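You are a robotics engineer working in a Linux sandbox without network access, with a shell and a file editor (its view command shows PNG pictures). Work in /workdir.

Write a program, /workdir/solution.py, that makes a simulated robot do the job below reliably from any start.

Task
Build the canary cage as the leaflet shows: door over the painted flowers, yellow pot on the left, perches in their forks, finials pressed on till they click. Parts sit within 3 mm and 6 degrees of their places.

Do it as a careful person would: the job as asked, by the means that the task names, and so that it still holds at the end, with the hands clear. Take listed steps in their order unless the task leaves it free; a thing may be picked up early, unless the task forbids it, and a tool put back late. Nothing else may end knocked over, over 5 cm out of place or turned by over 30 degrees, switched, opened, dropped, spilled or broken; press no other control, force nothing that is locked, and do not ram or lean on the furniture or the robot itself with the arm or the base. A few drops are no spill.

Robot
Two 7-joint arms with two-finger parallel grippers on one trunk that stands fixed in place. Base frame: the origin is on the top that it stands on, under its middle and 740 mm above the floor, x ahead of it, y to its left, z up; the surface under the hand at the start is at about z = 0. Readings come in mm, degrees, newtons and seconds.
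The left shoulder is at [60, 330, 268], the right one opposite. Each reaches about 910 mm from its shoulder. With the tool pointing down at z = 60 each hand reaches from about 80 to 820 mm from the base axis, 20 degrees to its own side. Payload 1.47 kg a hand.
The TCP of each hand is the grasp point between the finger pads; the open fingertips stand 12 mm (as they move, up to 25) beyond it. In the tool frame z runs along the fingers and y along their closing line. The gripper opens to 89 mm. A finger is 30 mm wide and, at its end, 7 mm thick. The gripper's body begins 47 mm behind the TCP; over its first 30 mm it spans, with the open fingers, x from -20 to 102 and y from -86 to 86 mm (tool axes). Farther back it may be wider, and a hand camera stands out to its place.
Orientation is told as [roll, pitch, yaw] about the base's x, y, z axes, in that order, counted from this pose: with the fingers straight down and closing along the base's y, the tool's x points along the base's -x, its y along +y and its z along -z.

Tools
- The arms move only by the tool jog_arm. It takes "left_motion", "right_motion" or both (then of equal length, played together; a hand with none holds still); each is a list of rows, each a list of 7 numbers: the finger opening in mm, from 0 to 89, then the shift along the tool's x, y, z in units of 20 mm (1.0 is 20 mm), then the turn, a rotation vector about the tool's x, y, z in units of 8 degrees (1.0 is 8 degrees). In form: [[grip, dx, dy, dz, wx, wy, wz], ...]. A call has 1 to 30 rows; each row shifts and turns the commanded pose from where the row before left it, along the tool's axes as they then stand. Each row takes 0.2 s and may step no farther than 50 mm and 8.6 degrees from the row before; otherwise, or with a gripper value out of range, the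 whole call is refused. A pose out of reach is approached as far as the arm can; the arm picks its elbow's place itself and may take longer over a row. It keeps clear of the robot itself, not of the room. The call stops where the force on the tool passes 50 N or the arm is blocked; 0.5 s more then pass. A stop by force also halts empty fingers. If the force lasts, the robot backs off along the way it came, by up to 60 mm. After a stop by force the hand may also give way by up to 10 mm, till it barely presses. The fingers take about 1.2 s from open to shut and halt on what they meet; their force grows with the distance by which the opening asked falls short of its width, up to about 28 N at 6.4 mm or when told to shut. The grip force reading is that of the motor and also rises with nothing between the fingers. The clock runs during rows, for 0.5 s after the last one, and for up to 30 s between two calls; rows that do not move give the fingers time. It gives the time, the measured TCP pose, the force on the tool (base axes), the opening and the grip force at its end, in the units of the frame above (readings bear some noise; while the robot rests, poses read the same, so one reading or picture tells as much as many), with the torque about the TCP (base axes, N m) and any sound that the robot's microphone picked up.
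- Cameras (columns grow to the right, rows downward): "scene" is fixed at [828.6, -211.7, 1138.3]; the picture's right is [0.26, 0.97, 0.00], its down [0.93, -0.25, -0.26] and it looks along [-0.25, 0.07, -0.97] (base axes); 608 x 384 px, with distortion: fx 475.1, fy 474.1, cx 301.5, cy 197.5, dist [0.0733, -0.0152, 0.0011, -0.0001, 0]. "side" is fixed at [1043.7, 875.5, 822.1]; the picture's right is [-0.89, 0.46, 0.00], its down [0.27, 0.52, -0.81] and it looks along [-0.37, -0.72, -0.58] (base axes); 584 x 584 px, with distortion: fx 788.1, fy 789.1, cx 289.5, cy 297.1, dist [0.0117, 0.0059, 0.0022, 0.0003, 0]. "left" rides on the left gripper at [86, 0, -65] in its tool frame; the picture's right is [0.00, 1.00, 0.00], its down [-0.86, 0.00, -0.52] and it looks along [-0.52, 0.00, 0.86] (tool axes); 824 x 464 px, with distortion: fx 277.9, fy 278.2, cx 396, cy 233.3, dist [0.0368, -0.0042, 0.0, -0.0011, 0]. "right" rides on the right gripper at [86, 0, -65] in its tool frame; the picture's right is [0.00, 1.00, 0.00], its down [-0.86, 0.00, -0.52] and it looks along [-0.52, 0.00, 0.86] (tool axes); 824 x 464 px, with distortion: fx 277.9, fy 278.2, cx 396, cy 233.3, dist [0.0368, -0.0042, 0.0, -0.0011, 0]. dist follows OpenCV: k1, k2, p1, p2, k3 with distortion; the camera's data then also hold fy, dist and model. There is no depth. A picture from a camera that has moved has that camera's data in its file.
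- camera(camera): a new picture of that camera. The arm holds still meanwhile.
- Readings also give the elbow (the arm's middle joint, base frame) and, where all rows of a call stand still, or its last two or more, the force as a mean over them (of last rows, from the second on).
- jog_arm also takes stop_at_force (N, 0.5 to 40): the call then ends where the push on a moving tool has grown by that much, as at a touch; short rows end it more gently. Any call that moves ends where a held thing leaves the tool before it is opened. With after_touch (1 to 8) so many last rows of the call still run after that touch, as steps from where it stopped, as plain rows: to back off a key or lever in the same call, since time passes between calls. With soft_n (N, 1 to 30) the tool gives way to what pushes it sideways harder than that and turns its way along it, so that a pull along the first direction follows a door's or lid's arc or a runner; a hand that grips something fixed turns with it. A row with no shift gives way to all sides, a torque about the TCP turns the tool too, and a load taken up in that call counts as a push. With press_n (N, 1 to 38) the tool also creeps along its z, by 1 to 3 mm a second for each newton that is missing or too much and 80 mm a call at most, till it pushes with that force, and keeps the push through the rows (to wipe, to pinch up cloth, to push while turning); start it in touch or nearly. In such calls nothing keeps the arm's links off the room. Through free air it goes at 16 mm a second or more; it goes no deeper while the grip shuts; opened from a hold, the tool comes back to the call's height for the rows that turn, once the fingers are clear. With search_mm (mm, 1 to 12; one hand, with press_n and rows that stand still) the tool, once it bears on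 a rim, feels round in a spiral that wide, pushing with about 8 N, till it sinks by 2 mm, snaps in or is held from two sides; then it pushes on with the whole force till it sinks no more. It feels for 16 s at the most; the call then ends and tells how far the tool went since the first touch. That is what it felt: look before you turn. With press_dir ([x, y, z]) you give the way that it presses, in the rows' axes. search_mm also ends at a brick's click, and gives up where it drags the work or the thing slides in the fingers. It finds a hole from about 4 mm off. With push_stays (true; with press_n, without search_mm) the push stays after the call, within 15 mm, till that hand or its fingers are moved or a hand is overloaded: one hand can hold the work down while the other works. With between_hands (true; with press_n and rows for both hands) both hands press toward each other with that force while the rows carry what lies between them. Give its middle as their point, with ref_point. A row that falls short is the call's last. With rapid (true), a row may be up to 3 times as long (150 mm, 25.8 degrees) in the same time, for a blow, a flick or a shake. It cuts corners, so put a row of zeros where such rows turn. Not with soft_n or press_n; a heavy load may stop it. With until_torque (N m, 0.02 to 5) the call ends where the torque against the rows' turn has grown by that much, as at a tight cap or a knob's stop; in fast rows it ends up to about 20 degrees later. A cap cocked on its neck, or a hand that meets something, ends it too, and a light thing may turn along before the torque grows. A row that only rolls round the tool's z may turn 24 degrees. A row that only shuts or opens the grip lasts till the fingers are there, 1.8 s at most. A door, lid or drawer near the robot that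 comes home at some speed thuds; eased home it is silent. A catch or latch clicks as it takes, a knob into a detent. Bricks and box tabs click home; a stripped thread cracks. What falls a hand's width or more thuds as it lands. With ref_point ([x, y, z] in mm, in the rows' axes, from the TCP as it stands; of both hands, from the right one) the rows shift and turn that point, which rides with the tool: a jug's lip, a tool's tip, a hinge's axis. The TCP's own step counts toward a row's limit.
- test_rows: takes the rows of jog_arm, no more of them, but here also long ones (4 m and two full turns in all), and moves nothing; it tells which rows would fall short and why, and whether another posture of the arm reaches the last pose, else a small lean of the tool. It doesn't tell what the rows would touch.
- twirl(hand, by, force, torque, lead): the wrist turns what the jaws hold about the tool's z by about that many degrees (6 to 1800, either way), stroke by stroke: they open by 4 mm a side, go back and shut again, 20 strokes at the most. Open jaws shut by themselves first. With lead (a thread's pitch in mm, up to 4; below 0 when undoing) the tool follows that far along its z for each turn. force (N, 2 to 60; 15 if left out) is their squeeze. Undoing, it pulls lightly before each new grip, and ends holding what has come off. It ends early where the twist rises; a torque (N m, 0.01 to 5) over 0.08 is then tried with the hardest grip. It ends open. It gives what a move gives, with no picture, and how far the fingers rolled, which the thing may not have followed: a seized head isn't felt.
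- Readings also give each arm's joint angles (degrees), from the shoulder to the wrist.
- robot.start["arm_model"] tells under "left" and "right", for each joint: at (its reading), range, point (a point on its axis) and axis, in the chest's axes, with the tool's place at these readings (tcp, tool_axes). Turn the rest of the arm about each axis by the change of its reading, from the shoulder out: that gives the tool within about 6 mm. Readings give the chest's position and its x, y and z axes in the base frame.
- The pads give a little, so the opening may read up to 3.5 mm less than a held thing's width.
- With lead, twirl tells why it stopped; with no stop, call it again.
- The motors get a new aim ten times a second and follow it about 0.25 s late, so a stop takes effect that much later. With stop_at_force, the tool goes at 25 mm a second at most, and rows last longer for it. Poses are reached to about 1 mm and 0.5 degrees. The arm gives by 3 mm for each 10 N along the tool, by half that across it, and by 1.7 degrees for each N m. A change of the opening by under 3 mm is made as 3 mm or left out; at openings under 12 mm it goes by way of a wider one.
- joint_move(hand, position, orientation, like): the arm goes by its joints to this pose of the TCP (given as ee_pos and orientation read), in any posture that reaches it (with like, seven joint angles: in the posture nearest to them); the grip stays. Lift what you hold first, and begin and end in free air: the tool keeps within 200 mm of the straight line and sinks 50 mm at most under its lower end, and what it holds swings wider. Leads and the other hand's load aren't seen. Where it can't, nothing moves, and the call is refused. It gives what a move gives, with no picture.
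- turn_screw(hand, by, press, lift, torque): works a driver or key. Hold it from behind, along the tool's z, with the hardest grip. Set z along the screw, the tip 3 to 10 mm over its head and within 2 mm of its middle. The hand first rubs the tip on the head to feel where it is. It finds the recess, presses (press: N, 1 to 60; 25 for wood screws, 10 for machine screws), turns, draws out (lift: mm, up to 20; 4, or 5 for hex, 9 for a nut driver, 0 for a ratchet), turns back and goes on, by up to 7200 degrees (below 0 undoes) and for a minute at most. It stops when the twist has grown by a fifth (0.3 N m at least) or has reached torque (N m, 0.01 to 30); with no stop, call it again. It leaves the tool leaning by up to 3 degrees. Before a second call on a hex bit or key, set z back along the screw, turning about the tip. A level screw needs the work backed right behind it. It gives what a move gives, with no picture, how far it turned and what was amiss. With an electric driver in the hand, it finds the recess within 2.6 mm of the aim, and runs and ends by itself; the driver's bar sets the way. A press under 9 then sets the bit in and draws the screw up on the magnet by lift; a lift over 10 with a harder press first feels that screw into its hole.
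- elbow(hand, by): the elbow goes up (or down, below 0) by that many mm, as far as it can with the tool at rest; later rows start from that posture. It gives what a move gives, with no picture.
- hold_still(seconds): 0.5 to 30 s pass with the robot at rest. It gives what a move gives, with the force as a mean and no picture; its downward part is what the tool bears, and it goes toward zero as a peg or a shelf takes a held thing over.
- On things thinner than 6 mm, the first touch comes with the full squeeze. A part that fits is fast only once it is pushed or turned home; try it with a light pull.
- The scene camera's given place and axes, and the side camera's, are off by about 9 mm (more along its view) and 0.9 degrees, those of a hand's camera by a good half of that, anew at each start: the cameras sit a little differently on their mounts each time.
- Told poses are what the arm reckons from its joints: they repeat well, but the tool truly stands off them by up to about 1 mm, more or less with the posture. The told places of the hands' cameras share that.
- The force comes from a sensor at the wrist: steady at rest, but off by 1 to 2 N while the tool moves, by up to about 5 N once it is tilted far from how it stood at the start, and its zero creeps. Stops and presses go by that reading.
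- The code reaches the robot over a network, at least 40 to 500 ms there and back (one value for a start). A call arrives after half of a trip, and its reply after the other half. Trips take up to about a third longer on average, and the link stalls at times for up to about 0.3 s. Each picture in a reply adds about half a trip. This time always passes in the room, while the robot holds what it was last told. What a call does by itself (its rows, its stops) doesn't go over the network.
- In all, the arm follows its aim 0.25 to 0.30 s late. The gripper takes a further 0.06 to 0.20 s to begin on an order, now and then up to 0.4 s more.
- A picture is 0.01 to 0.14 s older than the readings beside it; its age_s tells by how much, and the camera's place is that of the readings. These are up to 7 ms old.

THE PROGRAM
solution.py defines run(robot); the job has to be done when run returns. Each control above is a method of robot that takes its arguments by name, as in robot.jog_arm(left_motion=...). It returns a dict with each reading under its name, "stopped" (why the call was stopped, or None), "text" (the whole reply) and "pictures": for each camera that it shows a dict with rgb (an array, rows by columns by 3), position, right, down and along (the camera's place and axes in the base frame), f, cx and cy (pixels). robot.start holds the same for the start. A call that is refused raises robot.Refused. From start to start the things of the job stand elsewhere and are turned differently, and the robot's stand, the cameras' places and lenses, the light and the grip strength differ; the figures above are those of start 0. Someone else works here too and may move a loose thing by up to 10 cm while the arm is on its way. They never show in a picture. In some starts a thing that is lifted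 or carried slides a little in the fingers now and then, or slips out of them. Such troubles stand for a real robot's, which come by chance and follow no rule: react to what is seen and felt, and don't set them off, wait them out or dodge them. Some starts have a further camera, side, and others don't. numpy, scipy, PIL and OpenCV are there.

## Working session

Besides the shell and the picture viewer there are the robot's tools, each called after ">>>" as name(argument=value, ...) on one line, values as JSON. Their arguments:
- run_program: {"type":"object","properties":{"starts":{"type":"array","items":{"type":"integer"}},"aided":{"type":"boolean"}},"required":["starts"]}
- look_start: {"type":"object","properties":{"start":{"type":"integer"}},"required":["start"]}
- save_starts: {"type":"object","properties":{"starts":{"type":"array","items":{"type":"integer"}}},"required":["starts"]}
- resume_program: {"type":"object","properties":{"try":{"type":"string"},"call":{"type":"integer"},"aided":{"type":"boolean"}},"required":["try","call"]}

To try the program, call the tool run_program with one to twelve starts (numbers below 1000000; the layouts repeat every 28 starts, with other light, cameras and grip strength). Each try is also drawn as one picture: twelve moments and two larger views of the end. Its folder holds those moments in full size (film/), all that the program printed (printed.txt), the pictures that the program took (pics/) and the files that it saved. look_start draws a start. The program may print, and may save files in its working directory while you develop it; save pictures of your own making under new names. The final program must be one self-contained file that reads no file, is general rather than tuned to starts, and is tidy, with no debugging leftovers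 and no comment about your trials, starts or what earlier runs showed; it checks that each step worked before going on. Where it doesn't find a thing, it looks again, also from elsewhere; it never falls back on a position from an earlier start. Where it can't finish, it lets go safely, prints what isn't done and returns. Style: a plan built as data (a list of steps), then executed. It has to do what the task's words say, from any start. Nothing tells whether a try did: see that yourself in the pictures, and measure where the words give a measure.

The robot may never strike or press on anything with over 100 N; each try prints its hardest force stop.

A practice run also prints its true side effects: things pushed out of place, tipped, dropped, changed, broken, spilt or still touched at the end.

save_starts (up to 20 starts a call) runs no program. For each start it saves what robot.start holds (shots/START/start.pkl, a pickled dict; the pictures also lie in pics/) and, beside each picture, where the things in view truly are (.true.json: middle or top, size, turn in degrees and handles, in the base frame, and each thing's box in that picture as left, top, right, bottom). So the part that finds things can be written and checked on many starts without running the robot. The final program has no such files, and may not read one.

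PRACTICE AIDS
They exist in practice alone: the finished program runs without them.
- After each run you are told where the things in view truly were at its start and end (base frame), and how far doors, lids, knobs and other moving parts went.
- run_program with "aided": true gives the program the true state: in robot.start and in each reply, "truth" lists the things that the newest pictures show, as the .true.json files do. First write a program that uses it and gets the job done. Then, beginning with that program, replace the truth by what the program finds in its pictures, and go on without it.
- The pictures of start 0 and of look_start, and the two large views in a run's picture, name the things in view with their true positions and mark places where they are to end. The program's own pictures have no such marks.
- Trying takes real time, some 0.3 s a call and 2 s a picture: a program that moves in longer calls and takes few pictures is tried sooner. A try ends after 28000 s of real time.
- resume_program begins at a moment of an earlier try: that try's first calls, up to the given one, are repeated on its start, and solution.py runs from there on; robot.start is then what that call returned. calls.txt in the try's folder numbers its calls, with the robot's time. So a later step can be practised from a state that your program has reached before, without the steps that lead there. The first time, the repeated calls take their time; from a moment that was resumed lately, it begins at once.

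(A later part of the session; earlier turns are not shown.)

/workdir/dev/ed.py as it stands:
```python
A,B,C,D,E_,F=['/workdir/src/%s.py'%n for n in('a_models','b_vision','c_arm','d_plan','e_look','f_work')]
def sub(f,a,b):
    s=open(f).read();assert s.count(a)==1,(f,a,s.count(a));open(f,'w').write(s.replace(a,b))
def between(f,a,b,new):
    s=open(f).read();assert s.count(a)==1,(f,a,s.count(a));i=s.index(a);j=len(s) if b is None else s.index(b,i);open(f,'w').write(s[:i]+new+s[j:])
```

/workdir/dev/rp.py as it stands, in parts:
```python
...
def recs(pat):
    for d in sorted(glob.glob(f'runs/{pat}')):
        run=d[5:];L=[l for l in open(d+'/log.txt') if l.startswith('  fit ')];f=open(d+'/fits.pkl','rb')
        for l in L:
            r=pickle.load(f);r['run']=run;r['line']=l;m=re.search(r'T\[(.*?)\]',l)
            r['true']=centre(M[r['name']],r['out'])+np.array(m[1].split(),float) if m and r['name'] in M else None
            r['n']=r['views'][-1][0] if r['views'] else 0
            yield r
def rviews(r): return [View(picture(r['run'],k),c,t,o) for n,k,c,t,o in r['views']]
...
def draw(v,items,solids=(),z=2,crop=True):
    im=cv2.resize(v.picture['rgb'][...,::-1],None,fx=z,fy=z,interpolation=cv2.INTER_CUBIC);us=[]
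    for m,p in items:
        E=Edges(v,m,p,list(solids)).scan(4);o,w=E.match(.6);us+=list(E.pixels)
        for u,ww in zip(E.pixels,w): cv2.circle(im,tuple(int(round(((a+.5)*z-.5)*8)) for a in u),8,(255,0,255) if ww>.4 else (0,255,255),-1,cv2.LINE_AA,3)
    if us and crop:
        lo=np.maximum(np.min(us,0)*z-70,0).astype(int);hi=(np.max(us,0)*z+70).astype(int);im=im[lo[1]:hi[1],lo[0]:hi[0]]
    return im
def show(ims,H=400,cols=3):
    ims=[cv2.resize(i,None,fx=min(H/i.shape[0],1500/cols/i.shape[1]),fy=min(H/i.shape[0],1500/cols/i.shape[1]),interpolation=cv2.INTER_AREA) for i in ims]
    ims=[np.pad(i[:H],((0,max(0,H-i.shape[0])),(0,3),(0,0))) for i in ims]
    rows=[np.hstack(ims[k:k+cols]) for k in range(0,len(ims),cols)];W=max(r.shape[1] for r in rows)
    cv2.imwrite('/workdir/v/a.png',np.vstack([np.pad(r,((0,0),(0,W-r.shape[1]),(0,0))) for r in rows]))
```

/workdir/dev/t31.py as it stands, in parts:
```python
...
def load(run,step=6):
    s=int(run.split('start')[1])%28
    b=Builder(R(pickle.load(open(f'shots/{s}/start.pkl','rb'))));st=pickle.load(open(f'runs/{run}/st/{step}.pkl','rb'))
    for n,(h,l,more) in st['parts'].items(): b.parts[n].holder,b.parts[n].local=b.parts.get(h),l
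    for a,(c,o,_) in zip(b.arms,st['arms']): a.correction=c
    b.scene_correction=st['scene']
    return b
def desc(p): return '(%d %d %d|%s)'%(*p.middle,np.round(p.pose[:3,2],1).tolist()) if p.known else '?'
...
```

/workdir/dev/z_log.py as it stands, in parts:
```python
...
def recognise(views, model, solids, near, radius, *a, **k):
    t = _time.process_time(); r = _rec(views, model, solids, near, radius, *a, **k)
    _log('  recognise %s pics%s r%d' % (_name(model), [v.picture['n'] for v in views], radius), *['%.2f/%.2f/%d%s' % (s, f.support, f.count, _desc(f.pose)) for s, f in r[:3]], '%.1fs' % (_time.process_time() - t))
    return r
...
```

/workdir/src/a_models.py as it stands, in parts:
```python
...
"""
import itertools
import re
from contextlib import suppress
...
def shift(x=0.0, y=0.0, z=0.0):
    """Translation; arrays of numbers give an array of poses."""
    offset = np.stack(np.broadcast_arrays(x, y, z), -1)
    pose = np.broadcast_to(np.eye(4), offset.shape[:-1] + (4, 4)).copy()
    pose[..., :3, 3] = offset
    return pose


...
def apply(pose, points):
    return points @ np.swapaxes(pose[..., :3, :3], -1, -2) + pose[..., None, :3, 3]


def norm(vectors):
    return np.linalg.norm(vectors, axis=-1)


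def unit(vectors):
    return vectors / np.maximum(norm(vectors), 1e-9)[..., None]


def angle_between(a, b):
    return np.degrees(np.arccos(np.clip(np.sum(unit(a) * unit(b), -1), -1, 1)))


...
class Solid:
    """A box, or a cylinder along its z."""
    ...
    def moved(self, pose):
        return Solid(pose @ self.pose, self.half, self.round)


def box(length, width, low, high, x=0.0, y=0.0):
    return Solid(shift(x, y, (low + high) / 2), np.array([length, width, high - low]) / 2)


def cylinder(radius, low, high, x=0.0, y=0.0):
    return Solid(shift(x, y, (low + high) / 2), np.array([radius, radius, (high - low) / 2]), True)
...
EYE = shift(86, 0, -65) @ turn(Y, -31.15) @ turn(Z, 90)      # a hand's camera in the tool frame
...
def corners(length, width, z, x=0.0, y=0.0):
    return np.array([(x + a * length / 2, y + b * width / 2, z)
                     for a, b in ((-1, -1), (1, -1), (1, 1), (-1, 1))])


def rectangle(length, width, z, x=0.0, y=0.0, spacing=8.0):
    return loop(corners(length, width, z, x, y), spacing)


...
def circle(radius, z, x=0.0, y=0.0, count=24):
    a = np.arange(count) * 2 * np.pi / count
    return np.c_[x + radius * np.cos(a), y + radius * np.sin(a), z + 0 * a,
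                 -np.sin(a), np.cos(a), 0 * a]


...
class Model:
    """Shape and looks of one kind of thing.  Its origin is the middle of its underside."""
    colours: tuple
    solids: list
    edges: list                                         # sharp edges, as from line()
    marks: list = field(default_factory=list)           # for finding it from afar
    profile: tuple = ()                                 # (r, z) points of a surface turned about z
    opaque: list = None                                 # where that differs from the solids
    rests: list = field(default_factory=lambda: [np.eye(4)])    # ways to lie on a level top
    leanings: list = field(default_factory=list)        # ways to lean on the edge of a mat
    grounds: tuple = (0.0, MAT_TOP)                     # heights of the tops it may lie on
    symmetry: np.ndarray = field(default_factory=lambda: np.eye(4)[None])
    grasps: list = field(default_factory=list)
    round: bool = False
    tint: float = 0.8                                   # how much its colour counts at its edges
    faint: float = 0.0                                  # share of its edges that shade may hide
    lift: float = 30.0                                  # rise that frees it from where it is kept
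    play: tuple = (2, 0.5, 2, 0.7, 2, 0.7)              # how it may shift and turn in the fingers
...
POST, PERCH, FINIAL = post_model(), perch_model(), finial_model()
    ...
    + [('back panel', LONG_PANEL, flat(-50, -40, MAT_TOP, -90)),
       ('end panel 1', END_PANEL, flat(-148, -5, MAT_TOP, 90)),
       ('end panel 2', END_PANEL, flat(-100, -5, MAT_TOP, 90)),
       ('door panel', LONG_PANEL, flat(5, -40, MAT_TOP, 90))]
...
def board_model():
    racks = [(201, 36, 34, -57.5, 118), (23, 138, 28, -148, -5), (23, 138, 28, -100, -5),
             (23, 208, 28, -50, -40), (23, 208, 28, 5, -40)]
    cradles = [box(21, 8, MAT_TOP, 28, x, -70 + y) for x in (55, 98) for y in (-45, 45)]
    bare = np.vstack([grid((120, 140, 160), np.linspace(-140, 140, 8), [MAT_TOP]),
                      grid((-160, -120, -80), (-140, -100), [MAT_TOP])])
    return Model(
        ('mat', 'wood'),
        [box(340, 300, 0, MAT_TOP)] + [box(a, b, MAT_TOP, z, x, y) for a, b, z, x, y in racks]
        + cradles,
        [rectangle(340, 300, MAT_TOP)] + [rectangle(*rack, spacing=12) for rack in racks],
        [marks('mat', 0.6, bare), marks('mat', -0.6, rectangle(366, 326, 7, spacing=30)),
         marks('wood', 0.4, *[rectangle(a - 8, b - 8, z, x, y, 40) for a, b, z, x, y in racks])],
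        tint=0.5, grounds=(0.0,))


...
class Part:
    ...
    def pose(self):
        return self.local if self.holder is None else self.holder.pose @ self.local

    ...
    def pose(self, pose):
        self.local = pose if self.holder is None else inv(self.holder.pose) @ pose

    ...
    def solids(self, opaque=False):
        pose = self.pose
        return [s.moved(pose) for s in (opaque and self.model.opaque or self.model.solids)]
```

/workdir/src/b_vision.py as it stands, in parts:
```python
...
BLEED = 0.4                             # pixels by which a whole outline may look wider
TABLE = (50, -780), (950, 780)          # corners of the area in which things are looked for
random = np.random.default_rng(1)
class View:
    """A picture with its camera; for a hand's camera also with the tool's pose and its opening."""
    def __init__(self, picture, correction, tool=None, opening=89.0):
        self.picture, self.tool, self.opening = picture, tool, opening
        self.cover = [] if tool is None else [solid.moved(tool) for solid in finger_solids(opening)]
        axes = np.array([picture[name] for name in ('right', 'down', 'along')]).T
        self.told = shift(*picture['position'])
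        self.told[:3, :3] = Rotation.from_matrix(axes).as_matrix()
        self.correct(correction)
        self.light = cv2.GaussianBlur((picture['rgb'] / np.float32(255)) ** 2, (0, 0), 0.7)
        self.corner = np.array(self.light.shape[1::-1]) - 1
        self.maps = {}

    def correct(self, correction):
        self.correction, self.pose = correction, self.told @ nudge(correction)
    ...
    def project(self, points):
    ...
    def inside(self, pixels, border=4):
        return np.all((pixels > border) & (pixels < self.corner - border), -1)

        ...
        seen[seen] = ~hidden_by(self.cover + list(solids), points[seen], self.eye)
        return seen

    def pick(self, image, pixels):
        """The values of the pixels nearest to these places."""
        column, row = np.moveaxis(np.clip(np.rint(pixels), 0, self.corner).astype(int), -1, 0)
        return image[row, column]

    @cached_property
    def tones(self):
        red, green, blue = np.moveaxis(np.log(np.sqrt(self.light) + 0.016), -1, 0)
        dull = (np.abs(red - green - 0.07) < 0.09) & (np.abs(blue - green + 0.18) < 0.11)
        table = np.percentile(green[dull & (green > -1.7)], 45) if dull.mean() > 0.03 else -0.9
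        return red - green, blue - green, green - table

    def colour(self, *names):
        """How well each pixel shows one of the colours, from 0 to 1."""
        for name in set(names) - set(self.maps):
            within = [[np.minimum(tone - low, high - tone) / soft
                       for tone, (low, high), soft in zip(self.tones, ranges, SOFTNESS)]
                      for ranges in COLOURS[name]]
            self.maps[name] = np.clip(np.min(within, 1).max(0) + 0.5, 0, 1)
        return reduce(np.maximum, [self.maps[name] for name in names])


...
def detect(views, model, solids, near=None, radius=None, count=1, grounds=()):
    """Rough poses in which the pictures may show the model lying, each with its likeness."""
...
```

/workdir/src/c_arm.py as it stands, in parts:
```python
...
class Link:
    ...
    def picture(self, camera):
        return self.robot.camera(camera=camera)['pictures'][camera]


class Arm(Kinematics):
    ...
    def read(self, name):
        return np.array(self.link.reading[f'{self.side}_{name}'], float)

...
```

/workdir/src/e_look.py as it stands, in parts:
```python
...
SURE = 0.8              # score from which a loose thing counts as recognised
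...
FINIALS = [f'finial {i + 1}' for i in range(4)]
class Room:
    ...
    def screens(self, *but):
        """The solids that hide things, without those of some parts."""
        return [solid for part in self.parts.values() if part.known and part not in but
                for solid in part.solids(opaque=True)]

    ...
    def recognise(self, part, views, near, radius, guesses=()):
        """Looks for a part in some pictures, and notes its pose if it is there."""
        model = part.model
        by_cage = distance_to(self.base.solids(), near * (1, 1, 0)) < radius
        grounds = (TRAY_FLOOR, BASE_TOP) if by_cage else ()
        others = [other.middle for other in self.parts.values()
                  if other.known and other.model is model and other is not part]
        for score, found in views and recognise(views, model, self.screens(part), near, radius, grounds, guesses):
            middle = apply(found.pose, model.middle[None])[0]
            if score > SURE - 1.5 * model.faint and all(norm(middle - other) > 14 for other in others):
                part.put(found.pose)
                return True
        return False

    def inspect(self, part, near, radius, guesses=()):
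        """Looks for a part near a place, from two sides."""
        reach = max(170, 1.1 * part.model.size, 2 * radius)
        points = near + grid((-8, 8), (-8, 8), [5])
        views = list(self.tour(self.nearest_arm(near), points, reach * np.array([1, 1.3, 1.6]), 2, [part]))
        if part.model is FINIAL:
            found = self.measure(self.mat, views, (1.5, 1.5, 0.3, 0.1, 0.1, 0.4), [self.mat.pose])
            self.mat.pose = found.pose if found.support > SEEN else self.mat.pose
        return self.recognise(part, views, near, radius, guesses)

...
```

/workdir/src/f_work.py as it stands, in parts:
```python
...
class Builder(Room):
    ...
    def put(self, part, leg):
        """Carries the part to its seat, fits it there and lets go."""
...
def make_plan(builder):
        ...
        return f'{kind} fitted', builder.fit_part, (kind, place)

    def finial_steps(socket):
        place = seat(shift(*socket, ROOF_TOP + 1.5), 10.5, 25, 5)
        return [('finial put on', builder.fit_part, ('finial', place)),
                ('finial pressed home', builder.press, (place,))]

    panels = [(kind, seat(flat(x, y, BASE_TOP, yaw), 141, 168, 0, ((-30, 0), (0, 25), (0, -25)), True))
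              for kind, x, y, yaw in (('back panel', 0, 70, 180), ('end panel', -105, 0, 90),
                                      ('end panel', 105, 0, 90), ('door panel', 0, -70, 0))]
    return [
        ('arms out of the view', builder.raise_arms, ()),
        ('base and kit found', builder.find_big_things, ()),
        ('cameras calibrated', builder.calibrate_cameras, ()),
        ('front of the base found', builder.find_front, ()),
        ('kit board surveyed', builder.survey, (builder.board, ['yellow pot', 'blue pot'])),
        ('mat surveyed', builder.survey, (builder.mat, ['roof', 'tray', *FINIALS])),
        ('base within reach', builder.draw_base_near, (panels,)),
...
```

View /workdir/v/a.png

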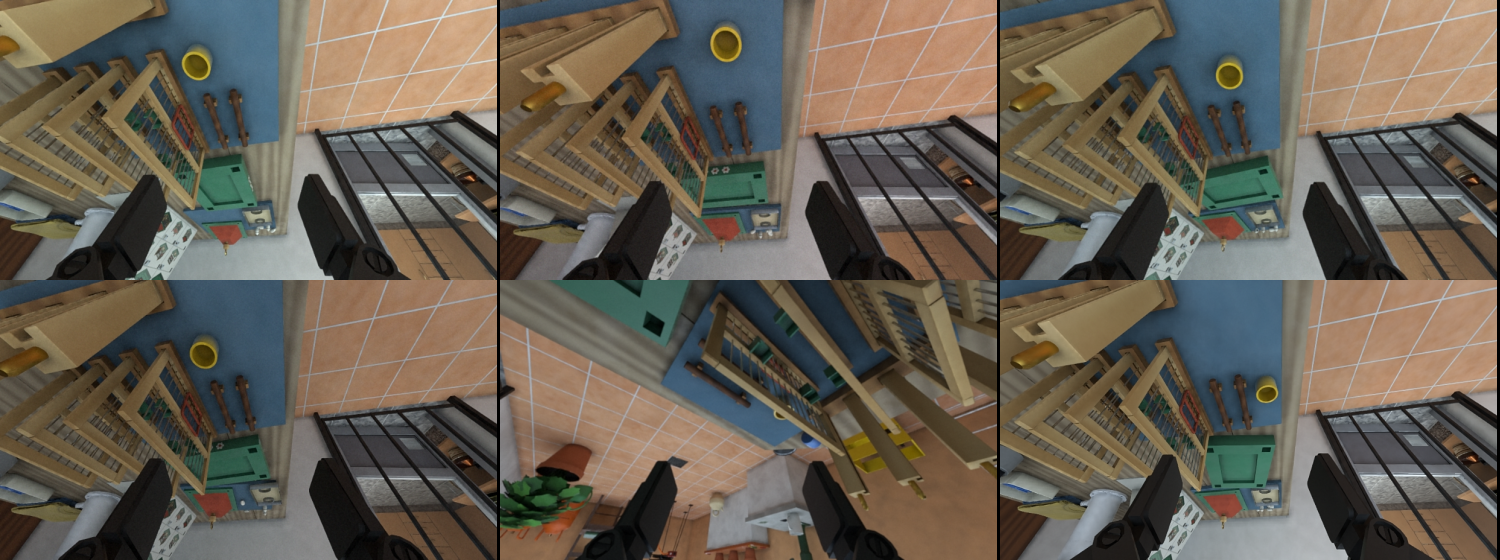

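```bash
cd /workdir && cat > /tmp/e.py <<'E'
exec(open('dev/ed.py').read())
sub(A,"import itertools\n","import copy\nimport itertools\n")
sub(A,"""    opaque: list = None                                 # where that differs from the solids
""","""    opaque: list = None                                 # where that differs from the solids
    plinth: int = 0                                     # so many of the solids are a mere mat
""")
sub(A,"tint=0.5, grounds=(0.0,))","tint=0.5, plinth=1, grounds=(0.0,))")
between(A,"""    @cached_property
    def skin(self):""","""    @cached_property
    def middle""",'''    @cached_property
    def skin(self):
        """Points all over its surface."""
        return np.vstack([solid.skin() for solid in self.solids])

''')
sub(A,"""        return Solid(pose @ self.pose, self.half, self.round)
""","""        return Solid(pose @ self.pose, self.half, self.round)

    def skin(self):
        x, y, z = self.half
        ring = circle(x, 0, count=12)[:, :3] if self.round else np.vstack(
            [corners(2 * x, 2 * y, 0), rectangle(2 * x, 2 * y, 0, spacing=12)[:, :3]])
        return apply(self.pose @ shift(z=np.linspace(-z, z, 2 + int(z / 6))), ring).reshape(-1, 3)
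""")
sub(B,"""        self.maps = {}

""","""        self.maps, self.fresh = {}, 1.0

""")
sub(B,"""    def pick(self, image, pixels):""",'''    def without(self, solids):
        """The same view, in which colours count for little where these solids account for them."""
        other = copy.copy(self)
        other.maps, other.fresh = {}, np.ones(self.light.shape[:2], np.float32)
        for solid in solids:
            pixels = self.project(solid.skin())
            pixels = pixels[self.inside(pixels, -60)]
            if len(pixels) > 2:
                cv2.fillConvexPoly(other.fresh, cv2.convexHull(np.rint(pixels).astype(np.int32)), KNOWN)
        other.fresh = cv2.erode(other.fresh, np.ones((3, 3)))
        return other

    def pick(self, image, pixels):''')
sub(B,"self.maps[name] = np.clip(np.min(within, 1).max(0) + 0.5, 0, 1)","self.maps[name] = np.clip(np.min(within, 1).max(0) + 0.5, 0, 1) * self.fresh")
sub(B,"TABLE = (50","KNOWN = 0.2                             # weight of a colour that known things account for\nTABLE = (50")
between(E_,"""        others = [other.middle for other""","""    def inspect(""",'''        alike = [other for other in self.parts.values()
                 if other.known and other is not part and model.colours[0] in other.model.colours]
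        views = [view.without([solid for other in alike for solid in other.solids()[other.model.plinth:]])
                 for view in views]
        for score, found in views and recognise(views, model, self.screens(part), near, radius, grounds, guesses):
            middle = apply(found.pose, model.middle[None])[0]
            if score > SURE - 1.5 * model.faint and all(norm(middle - other.middle) > 14 for other in alike):
                part.put(found.pose)
                return True
        return False

''')
E
python /tmp/e.py; cat > /tmp/a.py <<'E'
exec(open('dev/t31.py').read())
ims=[]
_r=recognise
def recognise(*a):
    r=_r(*a);print('%.2f/%.2f'%(r[0][0],r[0][1].support) if r else '-',end=' ');return r
for s in sys.argv[1:]:
    run=f'025_start{s}';b=load(run)
    ma=[r for r in recs(run) if r['who']=='survey' and r['name']=='mat'][-1]
    V=rviews(ma)
    for n in FINIALS: b.parts[n].local=None
    for n in FINIALS: b.recognise(b.parts[n],V,b.mat.middle,260)
    print(s,*[desc(b.parts[n]).replace('-0.0','0').replace('0.0','0').replace(' ',',').replace(',,',',') for n in FINIALS])
    ims.append(draw(V[0],[(FINIAL,b.parts[n].pose) for n in FINIALS if b.parts[n].known],z=3))
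show(ims,250,5)
E
python /tmp/a.py 1 5 9 10 15 18 19 21 22 27
```

```text
0.85/0.57 0.86/0.56 0.85/0.56 0.84/0.63 1 (865,-210,22|[0,-1.0,0]) (803,-173,22|[0.7,0.7,0]) (848,-190,23|[0.6,-0.8,0]) (831,-152,22|[-0.8,-0.6,0.1])
0.75/0.41 0.65/0.40 0.65/0.49 0.50/0.31 5 (711,-606,22|[0.6,0.8,0]) (658,-554,29|[0,0,1.0]) (634,-598,29|[0,0,1.0]) ?
1.01/0.74 0.98/0.74 0.97/0.68 0.77/0.61 9 (688,-590,24|[-0.4,0.9,0]) (683,-552,24|[-1.0,0.2,0]) (618,-544,24|[0.6,0.8,0]) (645,-585,30|[0,0,1.0])
1.03/0.69 1.00/0.70 0.94/0.69 0.45/0.34 10 (600,-602,23|[-0.4,-0.9,0]) (596,-543,23|[-0.8,-0.6,0]) (757,-529,8|[-0.6,0.8,0]) ?
0.88/0.57 0.82/0.49 0.73/0.58 0.75/0.60 15 (701,-552,23|[1.0,0.2,0]) (627,-558,30|[0,0,1.0]) (714,-516,30|[0,0,1.0]) (659,-523,30|[0,0,1.0])
1.06/0.74 1.01/0.74 0.98/0.72 0.83/0.65 18 (619,-513,22|[-0.1,1.0,0]) (634,-457,22|[-0.9,0.5,0]) (690,-515,22|[0.1,-1.0,-0.1]) (714,-472,29|[0,0,1.0])
1.07/0.78 1.01/0.77 0.97/0.64 0.91/0.69 19 (681,-578,23|[-1.0,-0.3,0]) (687,-533,23|[-1.0,0.2,0]) (628,-624,9|[-0.4,-0.9,0]) (650,-540,30|[0,0,1.0])
1.01/0.74 1.00/0.79 0.74/0.55 0.51/0.29 21 (604,-540,23|[-1.0,-0.1,0]) (689,-557,24|[-0.7,0.7,0]) (773,-512,9|[-0.9,0.4,0]) ?
0.94/0.63 0.89/0.66 0.87/0.64 0.75/0.53 22 (595,-433,23|[0,1.0,0]) (681,-510,30|[0,0,1.0]) (677,-557,29|[0,0,1.0]) (595,-585,14|[-0.1,0.3,1.0])
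0.98/0.69 0.94/0.67 0.74/0.67 0.68/0.65 27 (673,-643,9|[-0.9,0.4,0]) (613,-557,24|[-0.3,1.0,0]) (650,-539,32|[0,0,1.0]) (704,-540,32|[0,0,1.0])
```

View /workdir/v/a.png

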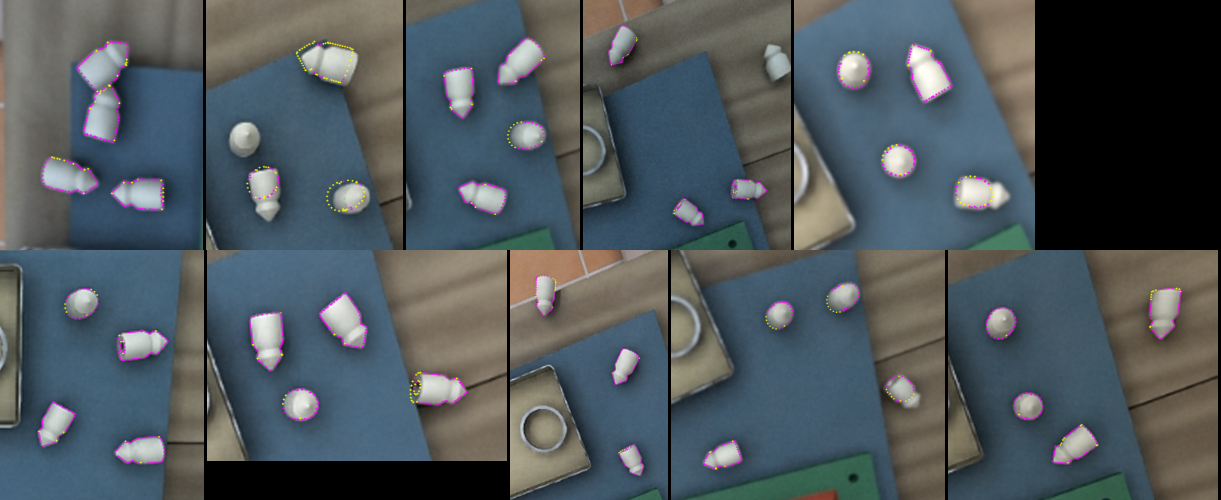

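```bash
cd /workdir && cat > /tmp/a.py <<'E'
exec(open('dev/t31.py').read())
ims=[]
for s in (5,15,22,10,21):
    run=f'025_start{s}';b=load(run)
    ma=[r for r in recs(run) if r['who']=='survey' and r['name']=='mat'][-1]
    for v in rviews(ma):
        u=v.project(np.array([[650,-570,20.]]))[0].astype(int);sl=np.s_[max(0,u[1]-110):u[1]+110,max(0,u[0]-130):u[0]+130]
        im=v.picture['rgb'][...,::-1].copy();im[...,2]=np.where(v.colour('white')>.5,255,im[...,2]);im[...,:2]=np.where(v.colour('white')[...,None]>.5,0,im[...,:2]);ims.append(im[sl])
        print(s,v.eye.round(),np.round(v.pose[:3,2],2))
show(ims,250,5)
E
python /tmp/a.py
```

```text
5 [ 646. -514.  318.] [-0.17  0.06 -0.98]
5 [ 610. -682.  263.] [ 0.12  0.7  -0.7 ]
15 [ 676. -497.  323.] [-0.17  0.07 -0.98]
15 [ 573. -643.  263.] [ 0.36  0.62 -0.7 ]
22 [ 661. -452.  320.] [-0.18  0.06 -0.98]
22 [ 615. -621.  258.] [ 0.12  0.71 -0.69]
10 [ 659. -492.  306.] [-0.19  0.06 -0.98]
10 [ 622. -667.  247.] [ 0.12  0.71 -0.69]
21 [ 661. -512.  308.] [-0.17  0.08 -0.98]
21 [ 563. -654.  250.] [ 0.36  0.62 -0.7 ]
```

View /workdir/v/a.png

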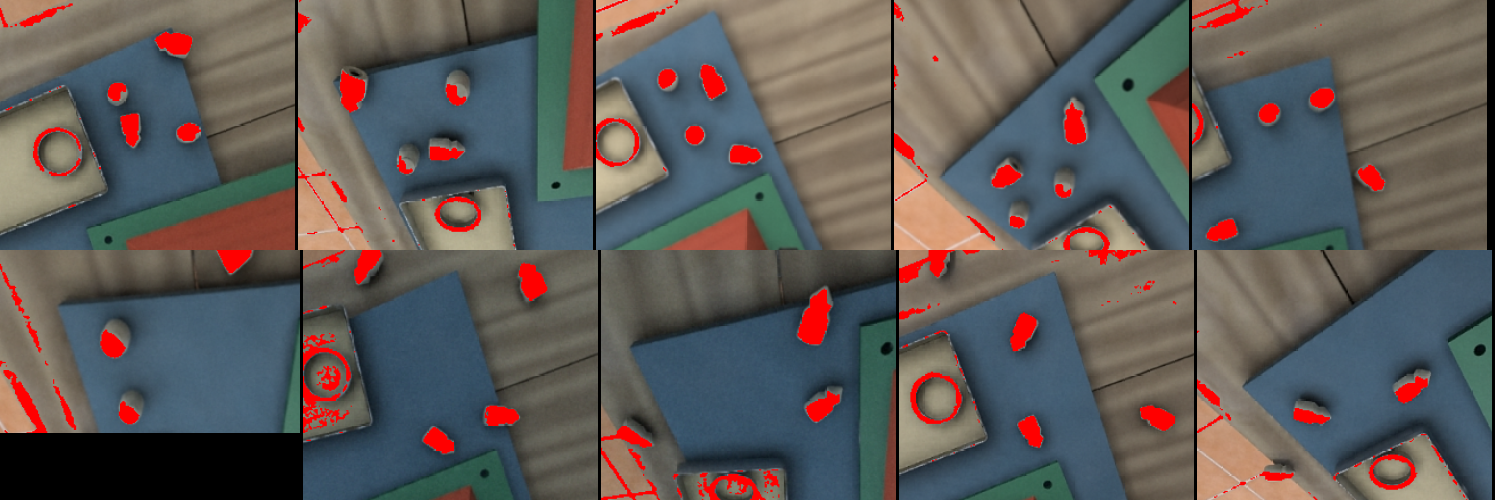

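```bash
cd /workdir && cat > /tmp/a.py <<'E'
exec(open('dev/t31.py').read())
ims=[]
for s,near in ((15,(627,-558,22)),(5,(655,-554,22)),(22,(595,-585,14))):
    run=f'025_start{s}';b=load(run)
    ma=[r for r in recs(run) if r['who']=='survey' and r['name']=='mat'][-1]
    V=rviews(ma)
    for n in FINIALS: b.parts[n].local=None
    S=b.screens()
    for sc,p in detect(V,FINIAL,S,np.array(near,float),15): print('  det %.2f'%sc,apply(p,FINIAL.middle[None])[0].round(),p[:3,2].round(1))
    r=recognise(V,FINIAL,S,np.array(near,float),15)
    for sc,f in r[:4]: print(s,'%.2f %.2f'%(sc,f.support),apply(f.pose,FINIAL.middle[None])[0].round(),f.pose[:3,2].round(1))
    f=[f for _,f in r if abs(f.pose[2,2])<.5][0]
    ims+=[draw(v,[(FINIAL,f.pose)],z=4) for v in V]
show(ims,250,6)
E
python /tmp/a.py
```

```text
  det 0.85 [ 628. -557.   30.] [0. 0. 1.]
  det 0.83 [ 625. -566.   23.] [-0.4 -0.9  0. ]
15 0.91 0.58 [ 624. -564.   23.] [-0.4 -0.9  0. ]
15 0.87 0.61 [ 624. -564.   24.] [-0.4 -0.9 -0. ]
15 0.82 0.50 [ 627. -558.   30.] [-0.  0.  1.]
15 0.78 0.53 [ 627. -558.   32.] [-0. -0.  1.]
  det 0.76 [ 660. -552.   30.] [0. 0. 1.]
  det 0.72 [ 652. -549.   23.] [-0.9  0.4  0. ]
5 0.81 0.55 [ 651. -553.   25.] [-1.   0.2 -0. ]
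5 0.75 0.57 [ 651. -553.   26.] [-1.   0.2  0. ]
5 0.64 0.39 [ 659. -554.   29.] [0. 0. 1.]
5 0.50 0.28 [ 656. -551.   23.] [ 0.9  0.3 -0. ]
  det 0.80 [ 596. -584.   30.] [0. 0. 1.]
  det 0.79 [ 598. -586.   16.] [0. 0. 1.]
  det 0.71 [ 601. -581.    9.] [0.8 0.6 0. ]
  det 0.66 [ 602. -587.   23.] [ 0.9 -0.5  0. ]
22 0.80 0.56 [ 595. -585.   16.] [-0.1  0.3  1. ]
22 0.59 0.31 [ 596. -585.   16.] [0. 0. 1.]
22 0.55 0.31 [ 598. -587.    9.] [1.  0.2 0. ]
22 0.54 0.37 [ 598. -586.   11.] [0.9 0.3 0.3]
```

View /workdir/v/a.png

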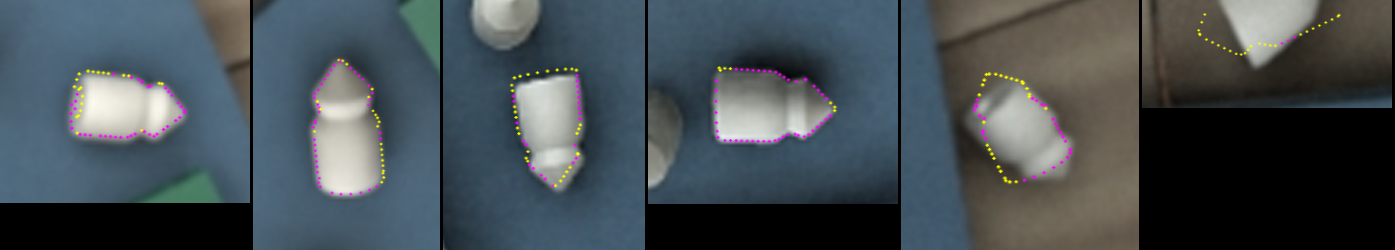

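```bash
cd /workdir && cat > /tmp/a.py <<'E'
exec(open('dev/t31.py').read())
# rectify panels from the best-facing views
best={}
for run in ('024_start0','024_start25','024_start2'):
  for step in (14,18):
    b=load(run,step);n0=pickle.load(open(f'runs/{run}/st/{step}.pkl','rb'))['n']
    for r in recs(run):
        if not((step==14 and r['n']<n0) or (step==18 and r['n']>n0)):continue
        for n,k,c,t,o in r['views']:
            if t is None: continue
            eye=(t@EYE)[:3,3];ax=(t@EYE)[:3,2]
            for name in('end panel 1','end panel 2','door panel','back panel'):
                if step==14 and name in('end panel 2','back panel'):continue
                p=b.parts[name];d=p.middle-eye;sc=abs(unit(d)@p.pose[:3,1])/norm(d)*(angle_between(d,ax)<32)
                best.setdefault(name[:3],[]).append((sc,run,k,c,t,o,p.pose,n))
ims=[]
for name,L in best.items():
    L={(l[1],l[2]):l for l in sorted(L,key=lambda l:l[0])}.values()
    for sc,run,k,c,t,o,pose,n in sorted(L,key=lambda l:-l[0])[:2]:
        v=View(picture(run,k),c,t,o)
        xs=np.arange(-110,110,.5);zs=np.arange(150,-10,-.5)
        P=apply(pose,np.stack(np.meshgrid(xs,[0.],zs,indexing='ij'),-1)[:,0].transpose(1,0,2))
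        im=cv2.remap(v.picture['rgb'][...,::-1].copy(),v.project(P).astype(np.float32),None,cv2.INTER_CUBIC)
        for k,x in enumerate(xs):
            if x%20==0: im[:8,k]=(0,0,255);cv2.putText(im,str(int(x)),(k-10,18),0,.35,(0,255,255))
        ims.append(im);print(name,run,n,sc)
show(ims,320,3)
E
python /tmp/a.py
```

```text
end 024_start0 597 0.00381027195322514
end 024_start2 511 0.0037749414870127916
doo 024_start0 570 0.0035939900402841025
doo 024_start25 570 0.003532673811785718
bac 024_start0 601 0.0031258758048160968
bac 024_start0 566 0.0026957621831840447
```

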